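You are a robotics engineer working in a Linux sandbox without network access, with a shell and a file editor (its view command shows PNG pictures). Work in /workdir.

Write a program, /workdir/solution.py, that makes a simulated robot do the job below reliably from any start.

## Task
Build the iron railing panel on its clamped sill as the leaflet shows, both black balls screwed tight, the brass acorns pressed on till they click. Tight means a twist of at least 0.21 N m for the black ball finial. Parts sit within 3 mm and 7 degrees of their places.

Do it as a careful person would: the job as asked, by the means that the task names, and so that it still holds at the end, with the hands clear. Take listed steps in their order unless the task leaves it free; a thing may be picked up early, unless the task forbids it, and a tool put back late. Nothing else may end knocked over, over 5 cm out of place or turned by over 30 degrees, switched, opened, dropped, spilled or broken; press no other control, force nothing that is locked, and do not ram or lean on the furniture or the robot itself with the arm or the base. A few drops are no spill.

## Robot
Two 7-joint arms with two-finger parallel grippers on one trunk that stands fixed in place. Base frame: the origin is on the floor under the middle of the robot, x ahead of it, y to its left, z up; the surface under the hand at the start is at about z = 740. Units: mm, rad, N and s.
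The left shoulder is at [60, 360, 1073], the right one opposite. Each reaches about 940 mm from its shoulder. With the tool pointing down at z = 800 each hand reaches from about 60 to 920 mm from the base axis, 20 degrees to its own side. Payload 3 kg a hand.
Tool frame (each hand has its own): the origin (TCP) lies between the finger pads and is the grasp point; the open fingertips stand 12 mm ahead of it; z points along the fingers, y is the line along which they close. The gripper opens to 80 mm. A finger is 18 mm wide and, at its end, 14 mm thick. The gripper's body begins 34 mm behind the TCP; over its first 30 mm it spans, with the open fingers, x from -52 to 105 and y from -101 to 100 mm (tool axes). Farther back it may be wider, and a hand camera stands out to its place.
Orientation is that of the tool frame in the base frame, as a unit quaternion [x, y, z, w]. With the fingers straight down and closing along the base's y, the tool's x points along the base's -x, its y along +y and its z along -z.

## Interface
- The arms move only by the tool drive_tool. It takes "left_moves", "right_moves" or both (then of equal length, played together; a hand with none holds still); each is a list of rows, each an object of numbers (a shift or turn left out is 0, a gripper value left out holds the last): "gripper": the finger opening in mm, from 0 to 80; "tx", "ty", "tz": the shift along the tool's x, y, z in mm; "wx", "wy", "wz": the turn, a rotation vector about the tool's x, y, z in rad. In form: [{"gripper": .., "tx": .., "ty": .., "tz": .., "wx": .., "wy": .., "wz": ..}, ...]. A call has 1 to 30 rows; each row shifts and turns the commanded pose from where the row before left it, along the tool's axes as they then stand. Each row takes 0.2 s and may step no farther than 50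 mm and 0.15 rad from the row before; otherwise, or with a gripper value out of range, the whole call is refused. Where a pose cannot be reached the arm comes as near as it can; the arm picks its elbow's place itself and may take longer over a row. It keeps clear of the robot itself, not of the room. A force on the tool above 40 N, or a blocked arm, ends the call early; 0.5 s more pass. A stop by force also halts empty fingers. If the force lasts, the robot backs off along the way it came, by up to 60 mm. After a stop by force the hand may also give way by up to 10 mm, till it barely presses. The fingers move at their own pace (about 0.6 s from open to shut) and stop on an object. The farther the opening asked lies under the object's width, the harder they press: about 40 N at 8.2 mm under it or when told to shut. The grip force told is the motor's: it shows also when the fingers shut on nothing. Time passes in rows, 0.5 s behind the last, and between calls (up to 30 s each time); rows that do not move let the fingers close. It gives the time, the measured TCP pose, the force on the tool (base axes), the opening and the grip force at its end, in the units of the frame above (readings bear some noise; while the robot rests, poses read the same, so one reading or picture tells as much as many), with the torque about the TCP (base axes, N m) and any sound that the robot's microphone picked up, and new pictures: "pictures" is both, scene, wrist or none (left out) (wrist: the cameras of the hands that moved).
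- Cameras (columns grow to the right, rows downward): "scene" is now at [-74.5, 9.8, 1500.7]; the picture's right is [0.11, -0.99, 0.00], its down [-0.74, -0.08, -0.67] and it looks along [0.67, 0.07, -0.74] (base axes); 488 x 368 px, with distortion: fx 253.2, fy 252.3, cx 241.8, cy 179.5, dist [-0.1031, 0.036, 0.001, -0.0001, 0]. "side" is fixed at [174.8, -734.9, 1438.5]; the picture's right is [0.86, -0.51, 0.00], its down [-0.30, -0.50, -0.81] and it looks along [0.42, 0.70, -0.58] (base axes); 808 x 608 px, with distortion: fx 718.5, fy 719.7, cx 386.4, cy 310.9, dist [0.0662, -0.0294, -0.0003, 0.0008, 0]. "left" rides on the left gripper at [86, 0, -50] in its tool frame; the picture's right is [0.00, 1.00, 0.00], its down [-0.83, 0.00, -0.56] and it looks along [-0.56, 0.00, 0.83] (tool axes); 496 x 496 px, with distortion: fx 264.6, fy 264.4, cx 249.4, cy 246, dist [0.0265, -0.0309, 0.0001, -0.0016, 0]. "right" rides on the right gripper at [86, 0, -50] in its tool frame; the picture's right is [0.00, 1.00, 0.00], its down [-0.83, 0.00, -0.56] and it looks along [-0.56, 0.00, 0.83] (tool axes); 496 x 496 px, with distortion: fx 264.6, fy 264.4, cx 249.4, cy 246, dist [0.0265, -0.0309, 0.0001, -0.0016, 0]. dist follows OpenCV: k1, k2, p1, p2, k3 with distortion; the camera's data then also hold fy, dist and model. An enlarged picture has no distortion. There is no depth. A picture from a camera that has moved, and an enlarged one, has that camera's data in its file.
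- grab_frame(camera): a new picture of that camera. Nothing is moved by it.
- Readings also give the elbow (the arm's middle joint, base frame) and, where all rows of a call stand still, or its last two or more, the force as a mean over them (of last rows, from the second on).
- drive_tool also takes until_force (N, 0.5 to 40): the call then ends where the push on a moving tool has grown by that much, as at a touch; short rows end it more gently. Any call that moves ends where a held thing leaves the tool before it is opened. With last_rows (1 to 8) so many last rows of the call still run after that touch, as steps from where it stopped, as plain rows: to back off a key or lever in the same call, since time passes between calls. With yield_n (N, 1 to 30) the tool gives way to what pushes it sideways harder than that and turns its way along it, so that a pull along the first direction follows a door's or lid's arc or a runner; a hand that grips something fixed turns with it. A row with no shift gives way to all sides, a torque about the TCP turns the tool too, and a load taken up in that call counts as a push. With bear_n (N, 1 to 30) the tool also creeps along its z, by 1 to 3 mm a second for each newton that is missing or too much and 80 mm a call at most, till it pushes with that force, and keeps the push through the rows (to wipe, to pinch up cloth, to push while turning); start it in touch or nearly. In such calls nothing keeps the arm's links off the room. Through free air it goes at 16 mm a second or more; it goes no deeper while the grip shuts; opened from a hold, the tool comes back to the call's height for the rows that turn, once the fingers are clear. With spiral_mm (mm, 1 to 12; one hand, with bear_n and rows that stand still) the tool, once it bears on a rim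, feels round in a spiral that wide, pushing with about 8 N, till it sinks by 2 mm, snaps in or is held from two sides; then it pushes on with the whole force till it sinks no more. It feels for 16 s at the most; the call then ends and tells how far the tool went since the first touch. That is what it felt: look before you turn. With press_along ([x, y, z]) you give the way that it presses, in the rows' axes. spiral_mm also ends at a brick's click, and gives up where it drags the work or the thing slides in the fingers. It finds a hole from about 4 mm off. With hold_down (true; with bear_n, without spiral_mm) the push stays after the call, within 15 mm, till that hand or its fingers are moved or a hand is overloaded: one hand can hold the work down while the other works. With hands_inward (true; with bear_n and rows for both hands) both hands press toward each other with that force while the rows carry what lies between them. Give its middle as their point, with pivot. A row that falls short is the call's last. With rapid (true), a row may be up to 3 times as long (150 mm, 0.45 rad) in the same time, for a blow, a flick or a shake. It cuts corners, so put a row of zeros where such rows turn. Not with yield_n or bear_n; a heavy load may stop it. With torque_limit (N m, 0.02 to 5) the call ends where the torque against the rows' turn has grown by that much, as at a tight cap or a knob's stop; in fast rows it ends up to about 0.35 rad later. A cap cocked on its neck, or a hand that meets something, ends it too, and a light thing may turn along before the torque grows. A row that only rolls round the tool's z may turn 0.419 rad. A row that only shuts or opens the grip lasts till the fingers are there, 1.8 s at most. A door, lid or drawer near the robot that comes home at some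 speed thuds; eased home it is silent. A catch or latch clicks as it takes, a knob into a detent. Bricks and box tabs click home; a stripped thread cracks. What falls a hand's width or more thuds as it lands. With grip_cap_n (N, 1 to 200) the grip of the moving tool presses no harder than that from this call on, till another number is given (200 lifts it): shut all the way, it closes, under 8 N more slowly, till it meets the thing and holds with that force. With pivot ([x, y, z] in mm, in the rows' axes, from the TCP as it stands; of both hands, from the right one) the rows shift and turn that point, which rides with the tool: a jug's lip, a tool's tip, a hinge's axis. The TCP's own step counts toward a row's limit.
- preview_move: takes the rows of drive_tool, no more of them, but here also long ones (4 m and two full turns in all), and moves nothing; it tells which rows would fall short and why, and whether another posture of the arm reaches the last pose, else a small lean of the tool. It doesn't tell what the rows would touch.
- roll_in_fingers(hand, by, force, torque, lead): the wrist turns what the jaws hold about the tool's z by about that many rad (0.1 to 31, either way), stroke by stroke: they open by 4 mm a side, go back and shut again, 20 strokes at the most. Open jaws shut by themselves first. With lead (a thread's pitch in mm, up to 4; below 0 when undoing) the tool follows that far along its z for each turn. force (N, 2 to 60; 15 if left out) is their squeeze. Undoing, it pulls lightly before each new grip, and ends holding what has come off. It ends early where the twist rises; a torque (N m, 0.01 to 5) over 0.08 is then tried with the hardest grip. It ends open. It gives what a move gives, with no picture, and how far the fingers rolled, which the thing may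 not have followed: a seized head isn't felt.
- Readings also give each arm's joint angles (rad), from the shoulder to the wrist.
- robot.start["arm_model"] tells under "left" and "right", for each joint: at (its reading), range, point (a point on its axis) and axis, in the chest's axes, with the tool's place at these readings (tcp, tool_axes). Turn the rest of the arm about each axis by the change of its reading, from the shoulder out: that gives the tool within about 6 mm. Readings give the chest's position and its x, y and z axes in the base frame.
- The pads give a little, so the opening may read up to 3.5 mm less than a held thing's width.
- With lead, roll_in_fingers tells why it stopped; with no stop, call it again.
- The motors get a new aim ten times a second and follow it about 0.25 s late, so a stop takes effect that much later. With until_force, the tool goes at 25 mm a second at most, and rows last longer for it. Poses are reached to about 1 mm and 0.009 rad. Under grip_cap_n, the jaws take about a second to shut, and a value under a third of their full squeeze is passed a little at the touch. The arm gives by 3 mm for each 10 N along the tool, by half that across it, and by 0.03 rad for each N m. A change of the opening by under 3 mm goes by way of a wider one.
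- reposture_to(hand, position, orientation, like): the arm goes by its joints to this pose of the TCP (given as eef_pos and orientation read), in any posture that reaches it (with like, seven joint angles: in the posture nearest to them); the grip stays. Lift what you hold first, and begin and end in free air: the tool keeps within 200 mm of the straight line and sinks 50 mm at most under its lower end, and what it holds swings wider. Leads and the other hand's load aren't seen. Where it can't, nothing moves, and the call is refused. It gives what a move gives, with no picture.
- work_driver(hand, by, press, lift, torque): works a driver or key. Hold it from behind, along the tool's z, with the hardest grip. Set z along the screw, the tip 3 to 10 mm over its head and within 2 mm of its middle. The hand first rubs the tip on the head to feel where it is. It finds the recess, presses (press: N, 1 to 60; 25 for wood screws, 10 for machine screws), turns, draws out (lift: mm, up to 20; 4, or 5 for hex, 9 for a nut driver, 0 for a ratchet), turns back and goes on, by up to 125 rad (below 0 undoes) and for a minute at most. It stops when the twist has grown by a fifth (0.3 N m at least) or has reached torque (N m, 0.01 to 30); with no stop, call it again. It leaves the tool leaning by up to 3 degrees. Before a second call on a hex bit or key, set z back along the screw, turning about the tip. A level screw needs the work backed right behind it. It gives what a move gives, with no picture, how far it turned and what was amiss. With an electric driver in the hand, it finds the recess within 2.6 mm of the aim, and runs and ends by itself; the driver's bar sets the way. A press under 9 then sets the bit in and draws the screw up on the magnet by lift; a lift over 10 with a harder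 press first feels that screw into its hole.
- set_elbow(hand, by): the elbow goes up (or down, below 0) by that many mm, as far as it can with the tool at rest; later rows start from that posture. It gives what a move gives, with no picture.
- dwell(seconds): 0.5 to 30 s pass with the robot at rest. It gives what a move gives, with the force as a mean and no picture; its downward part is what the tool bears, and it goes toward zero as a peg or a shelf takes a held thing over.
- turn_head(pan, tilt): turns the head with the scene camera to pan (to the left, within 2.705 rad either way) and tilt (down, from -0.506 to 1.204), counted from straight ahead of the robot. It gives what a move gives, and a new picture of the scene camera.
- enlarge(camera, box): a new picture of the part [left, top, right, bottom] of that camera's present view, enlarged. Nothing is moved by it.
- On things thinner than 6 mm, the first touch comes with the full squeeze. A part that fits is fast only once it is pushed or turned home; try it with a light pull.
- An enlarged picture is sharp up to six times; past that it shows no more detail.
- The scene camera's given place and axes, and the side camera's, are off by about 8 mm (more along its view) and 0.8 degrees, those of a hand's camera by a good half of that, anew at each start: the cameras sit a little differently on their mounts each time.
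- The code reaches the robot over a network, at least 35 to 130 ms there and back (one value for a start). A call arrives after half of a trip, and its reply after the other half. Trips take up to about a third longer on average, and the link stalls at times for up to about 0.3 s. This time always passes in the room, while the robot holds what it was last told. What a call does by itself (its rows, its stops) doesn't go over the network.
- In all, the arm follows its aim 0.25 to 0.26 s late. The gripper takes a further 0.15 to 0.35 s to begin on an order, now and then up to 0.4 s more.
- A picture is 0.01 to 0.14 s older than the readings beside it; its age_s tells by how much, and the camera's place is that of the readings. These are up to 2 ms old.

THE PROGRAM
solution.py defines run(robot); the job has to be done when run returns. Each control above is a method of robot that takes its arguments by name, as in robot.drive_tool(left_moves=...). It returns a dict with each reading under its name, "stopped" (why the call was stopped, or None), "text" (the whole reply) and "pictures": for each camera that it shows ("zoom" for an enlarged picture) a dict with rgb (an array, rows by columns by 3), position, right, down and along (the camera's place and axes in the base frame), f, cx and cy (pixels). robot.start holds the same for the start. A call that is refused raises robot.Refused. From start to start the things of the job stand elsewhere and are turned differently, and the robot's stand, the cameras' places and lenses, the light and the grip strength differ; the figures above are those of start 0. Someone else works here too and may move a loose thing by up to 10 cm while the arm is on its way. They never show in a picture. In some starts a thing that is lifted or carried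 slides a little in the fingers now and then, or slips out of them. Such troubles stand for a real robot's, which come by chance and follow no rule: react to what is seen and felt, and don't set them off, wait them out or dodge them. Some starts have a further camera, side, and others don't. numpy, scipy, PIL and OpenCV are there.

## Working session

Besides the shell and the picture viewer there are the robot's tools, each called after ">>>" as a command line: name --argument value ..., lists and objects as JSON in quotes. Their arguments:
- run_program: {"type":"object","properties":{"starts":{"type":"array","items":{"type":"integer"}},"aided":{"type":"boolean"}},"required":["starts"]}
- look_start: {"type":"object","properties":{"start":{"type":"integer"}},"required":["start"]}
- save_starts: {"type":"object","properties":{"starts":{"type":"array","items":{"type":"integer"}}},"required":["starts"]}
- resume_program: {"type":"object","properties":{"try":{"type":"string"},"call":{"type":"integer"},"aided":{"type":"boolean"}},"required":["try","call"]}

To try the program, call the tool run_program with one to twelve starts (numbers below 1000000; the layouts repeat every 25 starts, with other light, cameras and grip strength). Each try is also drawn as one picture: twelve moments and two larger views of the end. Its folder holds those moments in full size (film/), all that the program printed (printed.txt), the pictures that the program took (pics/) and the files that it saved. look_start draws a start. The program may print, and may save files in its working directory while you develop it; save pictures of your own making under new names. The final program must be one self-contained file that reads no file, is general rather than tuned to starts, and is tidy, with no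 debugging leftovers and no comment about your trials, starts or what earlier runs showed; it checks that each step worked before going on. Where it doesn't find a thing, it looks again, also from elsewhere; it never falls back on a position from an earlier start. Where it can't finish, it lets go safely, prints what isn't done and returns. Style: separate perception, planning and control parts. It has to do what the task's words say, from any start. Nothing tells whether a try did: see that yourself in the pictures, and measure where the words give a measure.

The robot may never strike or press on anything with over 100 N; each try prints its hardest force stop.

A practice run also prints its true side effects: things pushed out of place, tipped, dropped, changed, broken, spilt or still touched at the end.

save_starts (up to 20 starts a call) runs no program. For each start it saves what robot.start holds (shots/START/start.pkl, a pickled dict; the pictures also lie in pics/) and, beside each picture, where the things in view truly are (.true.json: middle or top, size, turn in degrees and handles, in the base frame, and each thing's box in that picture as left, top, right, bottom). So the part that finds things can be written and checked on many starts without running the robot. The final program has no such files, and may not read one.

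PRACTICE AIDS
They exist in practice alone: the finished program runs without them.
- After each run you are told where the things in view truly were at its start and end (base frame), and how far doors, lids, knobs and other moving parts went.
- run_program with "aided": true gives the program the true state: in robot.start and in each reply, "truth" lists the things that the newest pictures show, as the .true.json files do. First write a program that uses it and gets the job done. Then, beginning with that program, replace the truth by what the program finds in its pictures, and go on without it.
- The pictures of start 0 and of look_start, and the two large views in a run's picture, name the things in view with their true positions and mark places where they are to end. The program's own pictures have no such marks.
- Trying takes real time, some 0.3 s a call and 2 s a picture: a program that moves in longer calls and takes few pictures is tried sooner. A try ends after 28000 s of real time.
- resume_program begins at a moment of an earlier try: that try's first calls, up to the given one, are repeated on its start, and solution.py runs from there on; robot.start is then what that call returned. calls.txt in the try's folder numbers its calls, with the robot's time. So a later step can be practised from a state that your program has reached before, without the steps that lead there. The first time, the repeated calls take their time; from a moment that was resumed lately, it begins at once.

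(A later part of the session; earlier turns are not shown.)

>>> run_program --starts '[155,539,566,180,186,199,192,182,177,178,181,185]'

```text
start 155: the program ran to its end; ended at 2030 s after 1051 calls; force stops 0; side effects: none; picture: runs/041_start155/film.png
truly, at the start (base frame, mm): twisted bar middle [455.0, 315.0, 835.0], turned -90.0 degrees; twisted bar middle [455.0, 255.0, 835.0], turned -90.0 degrees; twisted bar middle [455.0, 195.0, 835.0], turned -90.0 degrees; plain end post middle [355.0, 285.0, 834.0], turned -90.0 degrees; plain end post middle [355.0, 225.0, 834.0], turned -90.0 degrees; heart scroll middle [493.0, -136.0, 748.0], turned -178.0 degrees; heart scroll middle [285.0, -520.0, 748.0], turned -62.0 degrees; heart scroll middle [222.0, -274.0, 748.0], turned 162.0 degrees; heart scroll middle [484.0, -235.0, 748.0], turned -13.0 degrees; punched top rail middle [327.0, -84.0, 750.0], turned -85.0 degrees; black ball finial middle [365.0, 372.0, 759.0], turned -96.0 degrees; black ball finial middle [550.0, 156.0, 759.0], turned 65.0 degrees; brass acorn finial middle [387.0, -300.0, 761.0], turned 70.0 degrees; brass acorn finial middle [540.0, -424.0, 761.0], turned -175.0 degrees; brass acorn finial middle [396.0, -542.0, 761.0], turned -165.0 degrees; leaflet middle [697.0, -151.0, 873.0], turned -106.0 degrees
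truly, at the end (base frame, mm): twisted bar middle [415.0, -5.0, 836.0], turned -90.0 degrees; twisted bar middle [415.0, -80.0, 836.0], turned -90.0 degrees; twisted bar middle [415.0, -155.0, 836.0], turned -90.0 degrees; plain end post middle [415.0, 69.0, 835.0], turned -90.0 degrees; plain end post middle [414.0, -230.0, 835.0], turned 90.0 degrees; heart scroll middle [415.0, -192.0, 793.0], turned -90.0 degrees; heart scroll middle [415.0, -42.0, 793.0], turned 90.0 degrees; heart scroll middle [415.0, -117.0, 793.0], turned 90.0 degrees; heart scroll middle [415.0, 33.0, 793.0], turned -90.0 degrees; punched top rail middle [414.0, -81.0, 908.0], turned -90.0 degrees; black ball finial middle [415.0, 69.0, 931.0], turned -132.0 degrees; black ball finial middle [414.0, -230.0, 931.0], turned 46.0 degrees; brass acorn finial middle [415.0, -80.0, 934.0], turned -92.0 degrees; brass acorn finial middle [415.0, -4.0, 934.0], turned 27.0 degrees; brass acorn finial middle [415.0, -155.0, 934.0], turned -100.0 degrees
Setback: the scroll has slipped in the right hand.
Setback: the scroll has slipped in the right hand.
The panel is built.

start 539: the program ran to its end; ended at 1657 s after 901 calls; force stops 0; side effects: none; picture: runs/041_start539/film.png
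truly, at the start (base frame, mm): twisted bar middle [655.0, 415.0, 835.0], turned -90.0 degrees; twisted bar middle [655.0, 355.0, 835.0], turned -90.0 degrees; twisted bar middle [655.0, 295.0, 835.0], turned -90.0 degrees; plain end post middle [555.0, 385.0, 834.0], turned -90.0 degrees; plain end post middle [555.0, 325.0, 834.0], turned -90.0 degrees; heart scroll middle [741.0, 35.0, 748.0], turned -64.0 degrees; heart scroll middle [676.0, -150.0, 748.0], turned 176.0 degrees; heart scroll middle [520.0, -258.0, 748.0], turned 173.0 degrees; heart scroll middle [568.0, -96.0, 752.0], turned -163.0 degrees; punched top rail middle [446.0, 53.0, 752.0], turned -97.0 degrees; black ball finial middle [576.0, 484.0, 759.0], turned 53.0 degrees; black ball finial middle [639.0, 474.0, 759.0], turned 104.0 degrees; brass acorn finial middle [757.0, -247.0, 761.0], turned 111.0 degrees; brass acorn finial middle [533.0, -443.0, 761.0], turned -102.0 degrees; brass acorn finial middle [590.0, -199.0, 761.0], turned -147.0 degrees
truly, at the end (base frame, mm): twisted bar middle [615.0, 95.0, 836.0], turned -90.0 degrees; twisted bar middle [615.0, -55.0, 836.0], turned -90.0 degrees; twisted bar middle [615.0, 20.0, 836.0], turned -90.0 degrees; plain end post middle [615.0, -131.0, 835.0], turned -90.0 degrees; plain end post middle [615.0, 170.0, 835.0], turned -90.0 degrees; heart scroll middle [615.0, -18.0, 793.0], turned 90.0 degrees; heart scroll middle [615.0, 132.0, 793.0], turned 90.0 degrees; heart scroll middle [615.0, 57.0, 793.0], turned 90.0 degrees; heart scroll middle [615.0, -93.0, 793.0], turned 90.0 degrees; punched top rail middle [615.0, 20.0, 908.0], turned -90.0 degrees; black ball finial middle [615.0, 170.0, 931.0], turned 50.0 degrees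; black ball finial middle [615.0, -131.0, 931.0], turned 48.0 degrees; brass acorn finial middle [615.0, 20.0, 934.0], turned -46.0 degrees; brass acorn finial middle [615.0, 95.0, 934.0], turned 101.0 degrees; brass acorn finial middle [615.0, -55.0, 934.0], turned -170.0 degrees
The panel is built.

start 566: the program ran to its end; ended at 1809 s after 943 calls; force stops 0; side effects: none; picture: runs/041_start566/film.png
truly, at the start (base frame, mm): twisted bar middle [655.0, 415.0, 835.0], turned -90.0 degrees; twisted bar middle [655.0, 355.0, 835.0], turned -90.0 degrees; twisted bar middle [655.0, 295.0, 835.0], turned -90.0 degrees; plain end post middle [555.0, 385.0, 834.0], turned -90.0 degrees; plain end post middle [555.0, 325.0, 834.0], turned -90.0 degrees; heart scroll middle [536.0, -67.0, 753.0], turned 115.0 degrees; heart scroll middle [594.0, -485.0, 748.0], turned -17.0 degrees; heart scroll middle [772.0, -233.0, 748.0], turned 142.0 degrees; heart scroll middle [485.0, -390.0, 748.0], turned -73.0 degrees; punched top rail middle [474.0, 20.0, 756.0], turned -91.0 degrees; black ball finial middle [548.0, 92.0, 759.0], turned -72.0 degrees; black ball finial middle [674.0, 208.0, 759.0], turned 61.0 degrees; brass acorn finial middle [723.0, 89.0, 761.0], turned -132.0 degrees; brass acorn finial middle [526.0, -116.0, 761.0], turned -141.0 degrees; brass acorn finial middle [542.0, -205.0, 761.0], turned -29.0 degrees; leaflet middle [877.0, 63.0, 873.0], turned -91.0 degrees
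truly, at the end (base frame, mm): twisted bar middle [615.0, 94.0, 836.0], turned -90.0 degrees; twisted bar middle [615.0, 20.0, 836.0], turned -91.0 degrees; twisted bar middle [615.0, -55.0, 836.0], turned -90.0 degrees; plain end post middle [616.0, 170.0, 835.0], turned -94.0 degrees; plain end post middle [616.0, -130.0, 835.0], turned -91.0 degrees; heart scroll middle [615.0, -92.0, 793.0], turned -90.0 degrees; heart scroll middle [615.0, 133.0, 793.0], turned 90.0 degrees; heart scroll middle [615.0, 58.0, 793.0], turned 90.0 degrees; heart scroll middle [615.0, -18.0, 793.0], turned 90.0 degrees; punched top rail middle [616.0, 20.0, 908.0], turned -90.0 degrees; black ball finial middle [617.0, -130.0, 931.0], turned -85.0 degrees; black ball finial middle [617.0, 170.0, 931.0], turned 88.0 degrees; brass acorn finial middle [615.0, 20.0, 934.0], turned -154.0 degrees; brass acorn finial middle [615.0, -55.0, 934.0], turned -73.0 degrees; brass acorn finial middle [616.0, 94.0, 934.0], turned -28.0 degrees
The panel is built.

start 180: the program ran to its end; ended at 3561 s after 3200 calls; force stops 0; side effects: none; picture: runs/041_start180/film.png
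truly, at the start (base frame, mm): twisted bar middle [455.0, 315.0, 835.0], turned -90.0 degrees; twisted bar middle [455.0, 255.0, 835.0], turned -90.0 degrees; twisted bar middle [455.0, 195.0, 835.0], turned -90.0 degrees; plain end post middle [355.0, 285.0, 834.0], turned -90.0 degrees; plain end post middle [355.0, 225.0, 834.0], turned -90.0 degrees; heart scroll middle [493.0, -136.0, 748.0], turned -178.0 degrees; heart scroll middle [285.0, -520.0, 748.0], turned -62.0 degrees; heart scroll middle [222.0, -274.0, 748.0], turned 162.0 degrees; heart scroll middle [484.0, -235.0, 748.0], turned -13.0 degrees; punched top rail middle [327.0, -84.0, 750.0], turned -85.0 degrees; black ball finial middle [365.0, 372.0, 759.0], turned -96.0 degrees; black ball finial middle [550.0, 156.0, 759.0], turned 65.0 degrees; brass acorn finial middle [387.0, -300.0, 761.0], turned 70.0 degrees; brass acorn finial middle [540.0, -424.0, 761.0], turned -175.0 degrees; brass acorn finial middle [396.0, -542.0, 761.0], turned -165.0 degrees; leaflet middle [697.0, -151.0, 873.0], turned -106.0 degrees
truly, at the end (base frame, mm): twisted bar middle [415.0, -80.0, 836.0], turned -90.0 degrees; twisted bar middle [415.0, -5.0, 836.0], turned -90.0 degrees; twisted bar middle [415.0, -155.0, 836.0], turned -90.0 degrees; plain end post middle [415.0, 70.0, 835.0], turned -91.0 degrees; plain end post middle [415.0, -230.0, 835.0], turned 90.0 degrees; heart scroll middle [415.0, -42.0, 793.0], turned 90.0 degrees; heart scroll middle [415.0, 32.0, 793.0], turned -90.0 degrees; heart scroll middle [415.0, -192.0, 793.0], turned 90.0 degrees; heart scroll middle [415.0, -117.0, 793.0], turned 90.0 degrees; punched top rail middle [415.0, -81.0, 908.0], turned -90.0 degrees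; black ball finial middle [415.0, 70.0, 931.0], turned -134.0 degrees; black ball finial middle [416.0, -230.0, 931.0], turned 4.0 degrees; brass acorn finial middle [415.0, -80.0, 934.0], turned -88.0 degrees; brass acorn finial middle [415.0, -155.0, 934.0], turned 129.0 degrees; brass acorn finial middle [415.0, -5.0, 934.0], turned 37.0 degrees
Setback: the scroll is no longer where it was.
Setback: maximum recursion depth exceeded.
Setback: the scroll has slipped in the left hand.
Setback: the scroll has slipped in the left hand.
Setback: the rail has slipped in the left hand.
Setback: the left arm was stopped: stopped (left hand): the held thing left the tool; the commanded pose is now the measured one.
Setback: the next rail had to be searched for.
Setback: the right arm was stopped: stopped (left hand): the held thing left the tool; the commanded pose is now the measured one.
Setback: the acorn has slipped in the right hand.
Setback: the acorn has slipped in the left hand.
The panel is built.

start 186: the program ran to its end; ended at 625 s after 390 calls; force stops 0; side effects: rl bar3 is still touched; picture: runs/041_start186/film.png
truly, at the start (base frame, mm): twisted bar middle [605.0, 415.0, 835.0], turned -90.0 degrees; twisted bar middle [605.0, 355.0, 835.0], turned -90.0 degrees; twisted bar middle [605.0, 295.0, 835.0], turned -90.0 degrees; plain end post middle [505.0, 385.0, 834.0], turned -90.0 degrees; plain end post middle [505.0, 325.0, 834.0], turned -90.0 degrees; heart scroll middle [490.0, -464.0, 748.0], turned -160.0 degrees; heart scroll middle [696.0, -121.0, 748.0], turned -78.0 degrees; heart scroll middle [702.0, -230.0, 748.0], turned 67.0 degrees; heart scroll middle [468.0, -276.0, 748.0], turned -167.0 degrees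; punched top rail middle [468.0, 27.0, 744.0], turned -90.0 degrees; black ball finial middle [394.0, 76.0, 759.0], turned 141.0 degrees; black ball finial middle [646.0, 117.0, 759.0], turned 69.0 degrees; brass acorn finial middle [713.0, -13.0, 761.0], turned -51.0 degrees; brass acorn finial middle [396.0, -185.0, 761.0], turned 65.0 degrees; brass acorn finial middle [573.0, -473.0, 761.0], turned 37.0 degrees; leaflet middle [876.0, 105.0, 873.0], turned -83.0 degrees
truly, at the end (base frame, mm): twisted bar middle [605.0, 415.0, 835.0], turned -90.0 degrees; twisted bar middle [605.0, 355.0, 835.0], turned -90.0 degrees; twisted bar middle [605.0, 293.0, 1016.0], turned -90.0 degrees; plain end post middle [505.0, 385.0, 834.0], turned -90.0 degrees; plain end post middle [505.0, 325.0, 834.0], turned -90.0 degrees; heart scroll middle [565.0, -18.0, 793.0], turned 90.0 degrees; heart scroll middle [565.0, -92.0, 793.0], turned -90.0 degrees; heart scroll middle [565.0, 133.0, 793.0], turned 90.0 degrees; heart scroll middle [565.0, 57.0, 793.0], turned -90.0 degrees; punched top rail middle [574.0, 519.0, 744.0], turned 0.0 degrees; black ball finial middle [394.0, 76.0, 759.0], turned 141.0 degrees; black ball finial middle [725.0, 394.0, 759.0], turned 97.0 degrees; brass acorn finial middle [713.0, -13.0, 761.0], turned -51.0 degrees; brass acorn finial middle [396.0, -185.0, 761.0], turned 65.0 degrees; brass acorn finial middle [573.0, -473.0, 761.0], turned 37.0 degrees; leaflet middle [876.0, 105.0, 873.0], turned -83.0 degrees
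Setback: the scroll has slipped in the right hand.
Setback: the bar has slipped in the left hand.
Setback: the bar cannot be put in as it is held.
Setback: there is no place to lay the bar down.
Setback: there is no place to lay the bar down.
Setback: there is no place to lay the bar down.
Setback: there is no place to lay the bar down.
Setback: there is no place to lay the bar down.
Setback: there is no place to lay the bar down.
Setback: there is no place to lay the bar down.
Setback: there is no place to lay the bar down.
Setback: there is no place to lay the bar down.
Setback: there is no place to lay the bar down.
Setback: there is no place to lay the bar down.
Setback: there is no place to lay the bar down.
Setback: there is no place to lay the bar down.
Setback: there is no place to lay the bar down.
Setback: there is no place to lay the bar down.
Not done: 3 x bar, 2 x post, 1 x rail, 2 x ball, 3 x acorn not fitted.

start 199: the program ran to its end; ended at 1660 s after 876 calls; force stops 0; side effects: none; picture: runs/041_start199/film.png
truly, at the start (base frame, mm): twisted bar middle [555.0, 315.0, 835.0], turned -90.0 degrees; twisted bar middle [555.0, 255.0, 835.0], turned -90.0 degrees; twisted bar middle [555.0, 195.0, 835.0], turned -90.0 degrees; plain end post middle [455.0, 285.0, 834.0], turned -90.0 degrees; plain end post middle [455.0, 225.0, 834.0], turned -90.0 degrees; heart scroll middle [313.0, -196.0, 748.0], turned -176.0 degrees; heart scroll middle [649.0, -108.0, 748.0], turned -171.0 degrees; heart scroll middle [385.0, -594.0, 748.0], turned 152.0 degrees; heart scroll middle [372.0, -395.0, 748.0], turned 13.0 degrees; punched top rail middle [382.0, -115.0, 756.0], turned -93.0 degrees; black ball finial middle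 [302.0, -26.0, 759.0], turned -88.0 degrees; black ball finial middle [655.0, 124.0, 759.0], turned -67.0 degrees; brass acorn finial middle [455.0, -274.0, 761.0], turned -148.0 degrees; brass acorn finial middle [492.0, -560.0, 761.0], turned -170.0 degrees; brass acorn finial middle [601.0, -248.0, 761.0], turned -81.0 degrees; leaflet middle [828.0, -170.0, 873.0], turned -93.0 degrees
truly, at the end (base frame, mm): twisted bar middle [515.0, -5.0, 836.0], turned -90.0 degrees; twisted bar middle [515.0, -80.0, 836.0], turned -90.0 degrees; twisted bar middle [515.0, -156.0, 836.0], turned -90.0 degrees; plain end post middle [516.0, 69.0, 835.0], turned -90.0 degrees; plain end post middle [516.0, -230.0, 835.0], turned -91.0 degrees; heart scroll middle [515.0, -193.0, 793.0], turned -90.0 degrees; heart scroll middle [515.0, -118.0, 793.0], turned -90.0 degrees; heart scroll middle [515.0, 33.0, 793.0], turned 90.0 degrees; heart scroll middle [515.0, -43.0, 793.0], turned -90.0 degrees; punched top rail middle [516.0, -81.0, 908.0], turned -90.0 degrees; black ball finial middle [516.0, 69.0, 931.0], turned -86.0 degrees; black ball finial middle [516.0, -230.0, 931.0], turned -87.0 degrees; brass acorn finial middle [515.0, -156.0, 934.0], turned -170.0 degrees; brass acorn finial middle [515.0, -80.0, 934.0], turned -103.0 degrees; brass acorn finial middle [516.0, -5.0, 934.0], turned -103.0 degrees
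The panel is built.

start 192: the program ran to its end; ended at 2070 s after 1126 calls; force stops 0; side effects: none; picture: runs/041_start192/film.png
truly, at the start (base frame, mm): twisted bar middle [505.0, 465.0, 835.0], turned -90.0 degrees; twisted bar middle [505.0, 405.0, 835.0], turned -90.0 degrees; twisted bar middle [505.0, 345.0, 835.0], turned -90.0 degrees; plain end post middle [405.0, 435.0, 834.0], turned -90.0 degrees; plain end post middle [405.0, 375.0, 834.0], turned -90.0 degrees; heart scroll middle [378.0, -14.0, 748.0], turned -170.0 degrees; heart scroll middle [373.0, -277.0, 748.0], turned 37.0 degrees; heart scroll middle [534.0, 132.0, 750.0], turned -54.0 degrees; heart scroll middle [335.0, -401.0, 748.0], turned -150.0 degrees; punched top rail middle [302.0, 62.0, 756.0], turned -88.0 degrees; black ball finial middle [447.0, 588.0, 759.0], turned 71.0 degrees; black ball finial middle [618.0, 218.0, 759.0], turned 148.0 degrees; brass acorn finial middle [652.0, -195.0, 761.0], turned -175.0 degrees; brass acorn finial middle [279.0, -193.0, 761.0], turned 102.0 degrees; brass acorn finial middle [386.0, -181.0, 761.0], turned 97.0 degrees; leaflet middle [776.0, 69.0, 873.0], turned -95.0 degrees
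truly, at the end (base frame, mm): twisted bar middle [465.0, 70.0, 836.0], turned -90.0 degrees; twisted bar middle [465.0, 145.0, 836.0], turned -90.0 degrees; twisted bar middle [465.0, -6.0, 836.0], turned 180.0 degrees; plain end post middle [465.0, 220.0, 835.0], turned -90.0 degrees; plain end post middle [465.0, -80.0, 835.0], turned -90.0 degrees; heart scroll middle [465.0, -43.0, 793.0], turned -90.0 degrees; heart scroll middle [465.0, 107.0, 793.0], turned 90.0 degrees; heart scroll middle [465.0, 182.0, 793.0], turned -90.0 degrees; heart scroll middle [465.0, 32.0, 793.0], turned -90.0 degrees; punched top rail middle [465.0, 70.0, 908.0], turned -90.0 degrees; black ball finial middle [465.0, 220.0, 931.0], turned 49.0 degrees; black ball finial middle [465.0, -80.0, 931.0], turned 93.0 degrees; brass acorn finial middle [465.0, 145.0, 934.0], turned -175.0 degrees; brass acorn finial middle [465.0, 70.0, 934.0], turned 79.0 degrees; brass acorn finial middle [465.0, -6.0, 934.0], turned 75.0 degrees
Setback: the scroll is no longer where it was.
Setback: the scroll has slipped in the right hand.
Setback: the bar has slipped in the left hand.
Setback: the bar has slipped in the left hand.
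Setback: the bar has slipped in the left hand.
Setback: the left arm was stopped: stopped (left hand): the held thing left the tool; the commanded pose is now the measured one.
Setback: the next bar had to be searched for.
The panel is built.

start 182: the program ran to its end; ended at 1701 s after 871 calls; force stops 0; side effects: none; picture: runs/041_start182/film.png
truly, at the start (base frame, mm): twisted bar middle [605.0, 365.0, 835.0], turned -90.0 degrees; twisted bar middle [605.0, 305.0, 835.0], turned -90.0 degrees; twisted bar middle [605.0, 245.0, 835.0], turned -90.0 degrees; plain end post middle [505.0, 335.0, 834.0], turned -90.0 degrees; plain end post middle [505.0, 275.0, 834.0], turned -90.0 degrees; heart scroll middle [551.0, -528.0, 748.0], turned -55.0 degrees; heart scroll middle [389.0, -412.0, 748.0], turned 131.0 degrees; heart scroll middle [699.0, -193.0, 748.0], turned -151.0 degrees; heart scroll middle [506.0, -129.0, 750.0], turned 141.0 degrees; punched top rail middle [425.0, -30.0, 756.0], turned -90.0 degrees; black ball finial middle [660.0, 350.0, 759.0], turned -38.0 degrees; black ball finial middle [482.0, 134.0, 759.0], turned -38.0 degrees; brass acorn finial middle [615.0, -100.0, 761.0], turned 113.0 degrees; brass acorn finial middle [492.0, -27.0, 761.0], turned -125.0 degrees; brass acorn finial middle [731.0, -427.0, 761.0], turned -128.0 degrees
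truly, at the end (base frame, mm): twisted bar middle [565.0, -31.0, 836.0], turned -91.0 degrees; twisted bar middle [566.0, 45.0, 836.0], turned -90.0 degrees; twisted bar middle [565.0, -105.0, 836.0], turned -90.0 degrees; plain end post middle [565.0, 119.0, 835.0], turned -90.0 degrees; plain end post middle [565.0, -180.0, 835.0], turned -90.0 degrees; heart scroll middle [565.0, 83.0, 793.0], turned 90.0 degrees; heart scroll middle [565.0, 7.0, 793.0], turned -90.0 degrees; heart scroll middle [565.0, -143.0, 793.0], turned -90.0 degrees; heart scroll middle [565.0, -68.0, 793.0], turned -90.0 degrees; punched top rail middle [565.0, -30.0, 908.0], turned -90.0 degrees; black ball finial middle [566.0, 119.0, 931.0], turned -86.0 degrees; black ball finial middle [565.0, -180.0, 931.0], turned -42.0 degrees; brass acorn finial middle [565.0, -105.0, 934.0], turned 90.0 degrees; brass acorn finial middle [565.0, -31.0, 934.0], turned -148.0 degrees; brass acorn finial middle [566.0, 45.0, 934.0], turned 69.0 degrees
Setback: the ball has slipped in the right hand.
The panel is built.

start 177: the program ran to its end; ended at 1759 s after 978 calls; force stops 0; side effects: none; picture: runs/041_start177/film.png
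truly, at the start (base frame, mm): twisted bar middle [555.0, 365.0, 835.0], turned -90.0 degrees; twisted bar middle [555.0, 305.0, 835.0], turned -90.0 degrees; twisted bar middle [555.0, 245.0, 835.0], turned -90.0 degrees; plain end post middle [455.0, 335.0, 834.0], turned -90.0 degrees; plain end post middle [455.0, 275.0, 834.0], turned -90.0 degrees; heart scroll middle [471.0, -42.0, 753.0], turned -150.0 degrees; heart scroll middle [320.0, -437.0, 748.0], turned 14.0 degrees; heart scroll middle [405.0, -374.0, 748.0], turned -2.0 degrees; heart scroll middle [658.0, -86.0, 748.0], turned -3.0 degrees; punched top rail middle [355.0, -27.0, 756.0], turned -94.0 degrees; black ball finial middle [575.0, 125.0, 759.0], turned -103.0 degrees; black ball finial middle [672.0, 244.0, 759.0], turned -176.0 degrees; brass acorn finial middle [477.0, -250.0, 761.0], turned 172.0 degrees; brass acorn finial middle [605.0, -234.0, 761.0], turned 132.0 degrees; brass acorn finial middle [777.0, -279.0, 761.0], turned 38.0 degrees; leaflet middle [830.0, -8.0, 873.0], turned -94.0 degrees
truly, at the end (base frame, mm): twisted bar middle [515.0, 45.0, 836.0], turned -90.0 degrees; twisted bar middle [515.0, -30.0, 836.0], turned -90.0 degrees; twisted bar middle [515.0, -105.0, 836.0], turned -90.0 degrees; plain end post middle [515.0, -180.0, 835.0], turned -90.0 degrees; plain end post middle [515.0, 120.0, 835.0], turned -90.0 degrees; heart scroll middle [515.0, -67.0, 793.0], turned -90.0 degrees; heart scroll middle [515.0, -143.0, 793.0], turned -90.0 degrees; heart scroll middle [515.0, 83.0, 793.0], turned 90.0 degrees; heart scroll middle [515.0, 7.0, 793.0], turned -90.0 degrees; punched top rail middle [515.0, -31.0, 908.0], turned -90.0 degrees; black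 ball finial middle [515.0, -180.0, 931.0], turned -131.0 degrees; black ball finial middle [515.0, 120.0, 931.0], turned -176.0 degrees; brass acorn finial middle [515.0, -105.0, 934.0], turned 14.0 degrees; brass acorn finial middle [515.0, -31.0, 934.0], turned 110.0 degrees; brass acorn finial middle [515.0, 45.0, 934.0], turned 38.0 degrees
Setback: the scroll has slipped in the right hand.
The panel is built.

start 178: the program ran to its end; ended at 1775 s after 964 calls; force stops 0; side effects: none; picture: runs/041_start178/film.png
truly, at the start (base frame, mm): twisted bar middle [605.0, 465.0, 835.0], turned -90.0 degrees; twisted bar middle [605.0, 405.0, 835.0], turned -90.0 degrees; twisted bar middle [605.0, 345.0, 835.0], turned -90.0 degrees; plain end post middle [505.0, 435.0, 834.0], turned -90.0 degrees; plain end post middle [505.0, 375.0, 834.0], turned -90.0 degrees; heart scroll middle [352.0, -65.0, 748.0], turned -90.0 degrees; heart scroll middle [841.0, -280.0, 748.0], turned -3.0 degrees; heart scroll middle [520.0, -29.0, 760.0], turned 64.0 degrees; heart scroll middle [439.0, -391.0, 748.0], turned 96.0 degrees; punched top rail middle [462.0, 56.0, 752.0], turned -100.0 degrees; black ball finial middle [739.0, 404.0, 759.0], turned 18.0 degrees; black ball finial middle [366.0, 282.0, 759.0], turned -106.0 degrees; brass acorn finial middle [482.0, -187.0, 761.0], turned -158.0 degrees; brass acorn finial middle [415.0, -260.0, 761.0], turned -47.0 degrees; brass acorn finial middle [662.0, -261.0, 761.0], turned 99.0 degrees
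truly, at the end (base frame, mm): twisted bar middle [565.0, 145.0, 836.0], turned -90.0 degrees; twisted bar middle [565.0, -5.0, 836.0], turned -90.0 degrees; twisted bar middle [565.0, 70.0, 836.0], turned -90.0 degrees; plain end post middle [566.0, -80.0, 835.0], turned -91.0 degrees; plain end post middle [566.0, 220.0, 835.0], turned -90.0 degrees; heart scroll middle [565.0, 32.0, 793.0], turned -90.0 degrees; heart scroll middle [565.0, -43.0, 793.0], turned 90.0 degrees; heart scroll middle [565.0, 182.0, 793.0], turned 90.0 degrees; heart scroll middle [565.0, 107.0, 793.0], turned 90.0 degrees; punched top rail middle [566.0, 70.0, 908.0], turned -90.0 degrees; black ball finial middle [566.0, 220.0, 931.0], turned 1.0 degrees; black ball finial middle [566.0, -80.0, 931.0], turned 3.0 degrees; brass acorn finial middle [565.0, -5.0, 934.0], turned -136.0 degrees; brass acorn finial middle [565.0, 145.0, 934.0], turned -48.0 degrees; brass acorn finial middle [565.0, 70.0, 934.0], turned 76.0 degrees
Setback: the scroll is no longer where it was.
The panel is built.

start 181: the program ran to its end; ended at 1654 s after 895 calls; force stops 0; side effects: none; picture: runs/041_start181/film.png
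truly, at the start (base frame, mm): twisted bar middle [605.0, 415.0, 835.0], turned -90.0 degrees; twisted bar middle [605.0, 355.0, 835.0], turned -90.0 degrees; twisted bar middle [605.0, 295.0, 835.0], turned -90.0 degrees; plain end post middle [505.0, 385.0, 834.0], turned -90.0 degrees; plain end post middle [505.0, 325.0, 834.0], turned -90.0 degrees; heart scroll middle [499.0, -10.0, 748.0], turned -8.0 degrees; heart scroll middle [472.0, -214.0, 748.0], turned -100.0 degrees; heart scroll middle [480.0, -388.0, 748.0], turned 138.0 degrees; heart scroll middle [460.0, -482.0, 748.0], turned 53.0 degrees; punched top rail middle [425.0, 20.0, 756.0], turned -90.0 degrees; black ball finial middle [621.0, 115.0, 759.0], turned 129.0 degrees; black ball finial middle [474.0, 140.0, 759.0], turned 175.0 degrees; brass acorn finial middle [365.0, 68.0, 761.0], turned 8.0 degrees; brass acorn finial middle [514.0, -74.0, 761.0], turned -119.0 degrees; brass acorn finial middle [371.0, -84.0, 761.0], turned 123.0 degrees
truly, at the end (base frame, mm): twisted bar middle [565.0, 95.0, 836.0], turned -90.0 degrees; twisted bar middle [565.0, -55.0, 836.0], turned -90.0 degrees; twisted bar middle [565.0, 20.0, 836.0], turned -90.0 degrees; plain end post middle [565.0, -130.0, 835.0], turned -90.0 degrees; plain end post middle [566.0, 170.0, 835.0], turned -91.0 degrees; heart scroll middle [565.0, -17.0, 793.0], turned 90.0 degrees; heart scroll middle [565.0, -92.0, 793.0], turned -90.0 degrees; heart scroll middle [565.0, 132.0, 793.0], turned -90.0 degrees; heart scroll middle [565.0, 58.0, 793.0], turned 90.0 degrees; punched top rail middle [566.0, 21.0, 908.0], turned -90.0 degrees; black ball finial middle [566.0, 170.0, 931.0], turned 138.0 degrees; black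 ball finial middle [566.0, -129.0, 931.0], turned 137.0 degrees; brass acorn finial middle [565.0, 95.0, 934.0], turned 8.0 degrees; brass acorn finial middle [565.0, -55.0, 934.0], turned 129.0 degrees; brass acorn finial middle [565.0, 20.0, 934.0], turned 100.0 degrees
Setback: the scroll has slipped in the left hand.
The panel is built.

start 185: the program ran to its end; ended at 1913 s after 1046 calls; force stops 0; side effects: none; picture: runs/041_start185/film.png
truly, at the start (base frame, mm): twisted bar middle [555.0, 415.0, 835.0], turned -90.0 degrees; twisted bar middle [555.0, 355.0, 835.0], turned -90.0 degrees; twisted bar middle [555.0, 295.0, 835.0], turned -90.0 degrees; plain end post middle [455.0, 385.0, 834.0], turned -90.0 degrees; plain end post middle [455.0, 325.0, 834.0], turned -90.0 degrees; heart scroll middle [576.0, -109.0, 750.0], turned -127.0 degrees; heart scroll middle [422.0, -281.0, 748.0], turned -12.0 degrees; heart scroll middle [332.0, 35.0, 748.0], turned -5.0 degrees; heart scroll middle [313.0, -283.0, 748.0], turned -51.0 degrees; punched top rail middle [412.0, 50.0, 753.0], turned -93.0 degrees; black ball finial middle [468.0, 124.0, 759.0], turned 55.0 degrees; black ball finial middle [662.0, 73.0, 759.0], turned -97.0 degrees; brass acorn finial middle [666.0, -167.0, 761.0], turned 153.0 degrees; brass acorn finial middle [470.0, -486.0, 761.0], turned -135.0 degrees; brass acorn finial middle [311.0, -110.0, 761.0], turned -89.0 degrees; leaflet middle [822.0, -48.0, 873.0], turned -85.0 degrees
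truly, at the end (base frame, mm): twisted bar middle [515.0, -55.0, 836.0], turned -91.0 degrees; twisted bar middle [515.0, 95.0, 836.0], turned -90.0 degrees; twisted bar middle [515.0, 20.0, 836.0], turned -90.0 degrees; plain end post middle [516.0, 170.0, 835.0], turned -90.0 degrees; plain end post middle [516.0, -131.0, 835.0], turned 179.0 degrees; heart scroll middle [515.0, 58.0, 793.0], turned 90.0 degrees; heart scroll middle [515.0, -92.0, 793.0], turned -90.0 degrees; heart scroll middle [515.0, 132.0, 793.0], turned -90.0 degrees; heart scroll middle [515.0, -18.0, 793.0], turned -90.0 degrees; punched top rail middle [516.0, 19.0, 908.0], turned -90.0 degrees; black ball finial middle [516.0, 170.0, 931.0], turned 3.0 degrees; black ball finial middle [516.0, -131.0, 931.0], turned -131.0 degrees; brass acorn finial middle [515.0, -55.0, 934.0], turned 130.0 degrees; brass acorn finial middle [515.0, 95.0, 934.0], turned 67.0 degrees; brass acorn finial middle [515.0, 19.0, 934.0], turned -112.0 degrees
Setback: the scroll has slipped in the right hand.
Setback: the ball has slipped in the left hand.
Setback: the post has slipped in the left hand.
The panel is built.
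```

```bash
cd /workdir; ls; ls src dev; wc -l src/*; ls runs | tail -15
```

```text
dev
pics
runs
shots
solution.py
src
start0
summ.py
dev:
_res.py
b1.py
b2.py
b3.py
b4.py
b5.py
ba.py
build.sh
cal11left.npy
cal11right.npy
cal4.npy
cam.py
chk.py
dbg.py
e1.py
e2.py
e3.py
e4.py
e5.py
e6.py
e7.py
e_1.py
e_2.py
e_3.py
ed.py
final.py
final_037.py
mc.py
mc2.py
mont.py
off.py
res.py
t1.py
t10.py
t11.py
t12.py
t13.py
t14.py
t15.py
t16.py
t17.py
t18.py
t19.py
t2.py
t20.py
t21.py
t22.py
t23.py
t24.py
t25.py
t26.py
t27.py
t28.py
t29.py
t3.py
t30.py
t31.py
t32.py
t33.py
t34.py
t35.py
t36.py
t37.py
t38.py
t39.py
t4.py
t40.py
t41.py
t42.py
t43.py
t44.py
t45.py
t46.py
t47.py
t48.py
t49.py
t5.py
t50.py
t51.py
t52.py
t53.py
t54.py
t55.py
t56.py
t57.py
t58.py
t6.py
t60.py
t61.py
t62.py
t63.py
t64.py
t65.py
t66.py
t67.py
t7.py
t8.py
t9.py
tr.py
x1lib.py
xlib.py

src:
00_head.py
10_geometry.py
20_drawings.py
30_views.py
33_calibration.py
36_bench.py
40_kinematics.py
45_planner.py
47_grasps.py
50_control.py
55_mover.py
60_eyes.py
70_setup.py
75_hands.py
80_job.py
    17 src/00_head.py
   161 src/10_geometry.py
   224 src/20_drawings.py
   351 src/30_views.py
   115 src/33_calibration.py
   287 src/36_bench.py
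    93 src/40_kinematics.py
   225 src/45_planner.py
   362 src/47_grasps.py
   153 src/50_control.py
    86 src/55_mover.py
   302 src/60_eyes.py
   141 src/70_setup.py
   314 src/75_hands.py
   318 src/80_job.py
  3149 total
037_start174
039_start157
040_start157
041_start155
041_start177
041_start178
041_start180
041_start181
041_start182
041_start185
041_start186
041_start192
041_start199
041_start539
041_start566
```

```bash
cd /workdir; cat src/80_job.py
```

```text
# ======================================================================
# The job: the leaflet's steps
# ======================================================================

@dataclass(eq=False)
class Seat:
    """A part's place in the panel, and the part once it is there."""
    shape: Shape
    frame: np.ndarray
    part: Thing = None

    def berths(self):
        turns = np.arange(0, 2 * np.pi - 1e-3, self.shape.period or np.pi / 8)
        frames = [self.frame @ turned(EZ * turn) for turn in turns]
        if self.shape is RAIL:
            frames += [frame @ turned(EY * np.pi) for frame in frames]
        return [Berth("seat", frame, seat=self) for frame in frames]


class Job:
    """Builds the panel step by step."""

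    def __init__(self, robot):
        self.rig = Rig(robot)
        self.arms = self.rig.arms
        self.mover = Mover(self.rig)
        self.eyes = Eyes(self.rig, self.mover)
        self.lookout = Lookout(self.mover, self.eyes)
        self.bench = self.transfers = self.hands = None
        self.seats = []
        self.setbacks = self.fumbles = 0

    def set_up(self, bench):
        self.bench = bench
        self.transfers = Transfers(self.mover.planner, bench)
        self.hands = Hands(self.mover, self.lookout, self.transfers)
        self.seats = [Seat(shape, bench.frame @ place) for shape, place in PANEL]

    def begin(self):
        self.set_up(Setup(self.mover, self.eyes, self.lookout).run())

    def seek_missing(self):
        """Looks for parts whose places are not known; tells whether some are still not found."""
        if self.bench.lacks_parts():
            self.lookout.survey()
        return self.bench.lacks_parts()

    def open_berths(self, shape):
        return [berth for seat in self.seats if seat.shape is shape and seat.part is None for berth in seat.berths()]

    def onward(self, part, frame=None):
        """The transfer that can take the part to its seat once the steps before its own are done, or None."""
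        first = min(k for k, seat in enumerate(self.seats) if seat.shape is part.shape)
        due = [seat for seat in self.seats[:first] if seat.part is None]
        gone = [thing for thing in self.bench.things
                if thing.state == "loose" and any(seat.shape is thing.shape for seat in due)]
        return self.transfers.find(part, self.open_berths(part.shape), frame,
                                   ahead=[Thing(seat.shape, seat.frame) for seat in due], skip=gone)

    def resting_berths(self, part, spots, rest):
        """Places to lay the part at these spots; one that is to be stood up had best point toward the robot."""
        shape = part.shape
        if shape in UPRIGHTS + FINIALS:
            flips = [turned(EZ * turn) for turn in np.arange(0, 6.2, shape.period or np.pi / 4)]
        else:
            flips = [np.eye(4), turned((EY if shape is RAIL else EZ) * np.pi)]
        return [Berth("table", spot.frame @ rest @ flip, spot.cost + (shape is not SCROLL) * (spot.frame @ rest)[0, 2])
                for spot in spots for flip in flips]

    def stand_berths(self, part):
        """Places to stand the part up: in a socket of the block or the rack, or on the block if it has no tenon."""
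        if part.shape is RAIL:
            return []
        kind, turns = ("table", 8) if part.shape in FINIALS else ("socket", 4)
        places = [(stand, stand.frame @ pose(spot)) for stand in self.bench.things if stand.shape in (BLOCK, RACK)
                  for spot in (SOCKETS[stand.shape.name] if kind == "socket" else BLOCK_TOPS * (stand.shape is BLOCK))]
        return [Berth(kind, place @ turned(EZ * 2 * np.pi * k / turns), 1.0)
                for stand, place in places for k in range(turns)
                if part.shape.boxes.placed(place).gaps(self.bench.thing_boxes([part, stand])).min() > 8]

    def way_round(self, part):
        """A transfer to a place from which the part can go to its seat, or else to an easier place."""
        usual, *others = part.shape.rests
        places, fallback, found = self.transfers.table_berths(part), None, []
        for spots in places if part.shape not in UPRIGHTS else ():
            berths = self.resting_berths(part, spots, usual)
            for _ in range(3):
                transfer = self.transfers.find(part, berths)
                if transfer is None:
                    break
                onward = self.onward(part, transfer.berth.frame)
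                if onward is not None:
                    found.append((transfer.cost + onward.cost, transfer))
                    break
                fallback = fallback or transfer
                berths = turned_from(berths, transfer.berth.frame)
        if found:
            return min(found, key=lambda each: each[0])[1]
        transfer = self.transfers.find(part, self.stand_berths(part)) or fallback
        for rest, spots in itertools.product([usual] * (part.shape in UPRIGHTS) + others, places):
            if transfer is None:
                transfer = self.transfers.find(part, turned_from(self.resting_berths(part, spots, rest), part.frame))
        return transfer

    def move_aside(self, part):
        """Carries the part to a better place, or else drags it; tells whether a hand got to it."""
        transfer = self.way_round(part)
        drag = self.transfers.drag(part) if transfer is None or transfer.grasp.cost >= SKEW_COST else None
        if drag is not None:
            self.hands.drag(part, *drag)
        elif transfer is not None:
            self.carry_out(part, transfer)
        return drag is not None or transfer is not None

    def fit(self, part):
        """Brings the part straight to its seat; tells whether there was a way."""
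        berth = self.berth_under(part)
        transfer = self.onward(part) if berth is None else None
        if berth is not None:
            self.take_up(part, berth)
        elif transfer is not None:
            self.carry_out(part, transfer)
        return berth is not None or transfer is not None

    def carry_out(self, part, transfer):
        log('transfer', part.shape.name, self.bench.local(part.middle), '->', transfer.berth.kind, self.bench.local(transfer.berth.frame[:3, 3]), transfer.side, 'width', transfer.grasp.width, 'cost %.2f' % transfer.cost, 'leans %.2f %.2f' % (lean_of(part.frame @ transfer.grasp.hold), lean_of(transfer.berth.frame @ transfer.grasp.hold)))
        self.hands.take(part, transfer)
        arm = self.arms[transfer.side]
        if transfer.berth.kind == "table":
            if not self.hands.set_down(arm, [transfer.berth]):
                self.put_away(arm)
        elif transfer.berth.kind == "socket":
            self.hands.insert(arm, self.stand_berths(part))
        else:
            work = {"rail": self.hands.lay_rail, "ball": self.hands.screw_on, "acorn": self.hands.press_on}
            berth = work.get(part.shape.name, self.hands.insert)(arm, self.open_berths(part.shape))
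            self.finish(part, berth, arm.side)

    def finish(self, part, berth, side=None):
        """Tightens a ball, and checks that the part sits as it should."""
        if part.shape is BALL:
            post = min(self.bench.of(POST, "fitted"), key=lambda post: np.linalg.norm(post.middle - part.middle))
            self.hands.tighten(part, post)
            if self.setbacks < 4 and abs(self.lookout.turn_of(post) or 0.0) > 0.085:
                raise Trouble("the post has turned in its hole")
            side = None
        if not self.lookout.seated(part, side):
            raise Trouble(f"the {part.shape.name} does not sit in its place")
        berth.seat.part, part.state = part, "fitted"

    def berth_under(self, part):
        """The open berth that the part already sits in, or that a finial stands on, or None."""
        for berth in self.open_berths(part.shape):
            frame = part.frame
            if part.shape in FINIALS:
                frame = shifted(frame, -EZ * np.clip(frame[2, 3] - berth.frame[2, 3], 0, PIN_SHOWING - 3))
            square = part.shape in FINIALS or apart(frame, berth.frame)[1] < 0.1
            if square and in_place(part.shape, frame, berth.frame):
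                return berth
        return None

    def take_up(self, part, berth):
        """Goes on with a part that is found on its berth."""
        part.frame, part.views = berth.frame, []
        if part.shape is BALL:
            self.hands.screw_afresh(part)
        elif part.shape is ACORN:
            self.hands.press_home(part)
        self.finish(part, berth)

    def measured(self, part):
        if not part.views and not self.lookout.inspect(part):
            self.lookout.survey(part.middle)
            return False
        return True

    def advance(self, shape):
        """Brings one part of this shape one move nearer to its seat."""
        parts = self.bench.of(shape, "loose")
        if not parts:
            if self.setbacks > 1:
                self.lookout.relent()
            self.lookout.survey()
            raise Trouble(f"the next {shape.name} had to be searched for")
        for move in (self.fit, self.move_aside):
            for part in sorted(parts, key=self.distance_to_panel):
                if not self.measured(part) or move(part):
                    return
        for part in parts:
            part.views = []
        raise Trouble(f"no {shape.name} can be taken hold of")

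    def distance_to_panel(self, part):
        return part.boxes().gaps(Boxes.spanning([(-8, 8, -140, 140, 0, 100)]).placed(self.bench.frame), 600.0).min()

    def hemmed_in(self, part):
        """Whether the panel, as it grows, would keep the hands from the part."""
        return self.distance_to_panel(part) < 60 if part.shape is SCROLL else self.onward(part) is None

    def make_room(self, shapes):
        """Moves one of the parts that would be hemmed in; tells whether there may be more to do."""
        for part in [part for shape in shapes for part in self.bench.of(shape, "loose")]:
            if self.hemmed_in(part):
                if not self.measured(part):
                    return True
                if self.hemmed_in(part) and self.berth_under(part) is None and self.move_aside(part):
                    self.measured(part)
                    return True
        return False

    def put_away(self, arm):
        """Lays down whatever the hand still holds, and looks for the part if it has dropped."""
        part = arm.part
        part.frame = arm.tool @ inverse(arm.grasp.hold)
        self.fumbles += 1
        if arm.gap < 4:
            arm.part, part.state = None, "missing"
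            arm.note_load()
            self.mover.back_off(arm.side)
            self.lookout.survey(part.middle)
            return
        if part.shape in UPRIGHTS and arm.gap < PIN_WIDTH + 2 < arm.grasp.width and part.frame[2, 2] > 0.7:
            arm.grasp = Grasp(pose((0, 0, SHOULDER + 13), arm.grasp.hold[:3, :3]), PIN_WIDTH)
            arm.note_load()
        self.mover.back_off(arm.side)
        sockets = self.stand_berths(part)
        if part.shape in UPRIGHTS and self.fumbles < 3 and self.transfers.landing(arm.side, part, arm.grasp, sockets):
            self.hands.insert(arm, sockets)
            return
        spots = self.transfers.table_berths(part, 12)
        hanging = [part.shape.lying(tool_down(0) @ arm.grasp.hold[:3, :3].T, raised) for raised in (0, 4, 8)]
        places = [self.resting_berths(part, each, rest) for rest in part.shape.rests for each in spots]
        places += [[Berth("table", spot.frame @ rest) for spot in each] for rest in hanging for each in spots]
        if not any(self.hands.set_down(arm, berths) for berths in places):
            raise Trouble(f"there is no place to lay the {part.shape.name} down")

    def attempt(self, step, *arguments):
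        """Takes a step with both hands empty and in free air; whatever goes wrong in it is told and counted."""
        try:
            for arm in self.arms.values():
                if arm.part is not None:
                    self.put_away(arm)
                    return True
                self.mover.back_off(arm.side)
            self.fumbles = 0
            return step(*arguments)
        except Exception as trouble:
            log('TROUBLE', trouble, _n[0], '' if isinstance(trouble, Trouble) else traceback.format_exc())
            print(f"Setback: {trouble}.")
            self.setbacks += 1
            return True
        finally:
            checkpoint(self)

    def persist(self, step, *arguments, tries=3):
        """Attempts a step till it tells of nothing more to do."""
        for _ in range(tries):
            if not self.attempt(step, *arguments):
                return

    def take_step(self, shape):
        """Fits all parts of this shape; tells whether that worked."""
        blocked = {"scroll": (SCROLL, RAIL, BALL, ACORN), "bar": (RAIL, BALL, ACORN)}.get(shape.name, ())
        self.setbacks = 0
        for _ in range(12):
            if not self.open_berths(shape) or self.setbacks > 5 or not self.attempt(self.make_room, blocked):
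                break
        self.setbacks = 0
        for _ in range(40):
            if self.open_berths(shape) and self.setbacks <= 10:
                self.attempt(self.advance, shape)
        return not self.open_berths(shape)

    def review(self):
        """Looks the panel over, and opens the seats whose parts are no longer in place."""
        doubted = self.lookout.doubted([seat.part for seat in self.seats if seat.part is not None])
        for seat in self.seats:
            if seat.part in doubted and not self.lookout.seated(seat.part):
                seat.part.state, seat.part = "loose", None

    def build(self):
        """Takes the leaflet's steps in their order, with a review before the rail closes the panel and at the end."""
        self.persist(self.begin)
        if not self.seats:
            return
        self.persist(self.seek_missing)
        order = [shape for shape, _, _ in STEPS]
        for shapes in (order[:3], order):
            for _ in range(3):
                if not all(self.take_step(shape) for shape in shapes):
                    return
                self.persist(self.review)
                if not any(self.open_berths(shape) for shape in shapes):
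                    break
            else:
                return

    def withdraw(self):
        for side in SIDES:
            self.mover.park(side)

    def leave(self):
        """Lays down what is still held, takes the hands clear and tells how far the job got."""
        self.persist(self.withdraw, tries=6)
        if not self.seats:
            print("Not done: the bench could not be measured, so nothing was built.")
        elif all(seat.part is not None for seat in self.seats):
            print("The panel is built.")
        else:
            names = [seat.shape.name for seat in self.seats if seat.part is None]
            counts = ", ".join(f"{names.count(name)} x {name}" for name in dict.fromkeys(names))
            print(f"Not done: {counts} not fitted.")


def run(robot):
    job = Job(robot)
    job.build()
    job.leave()
```

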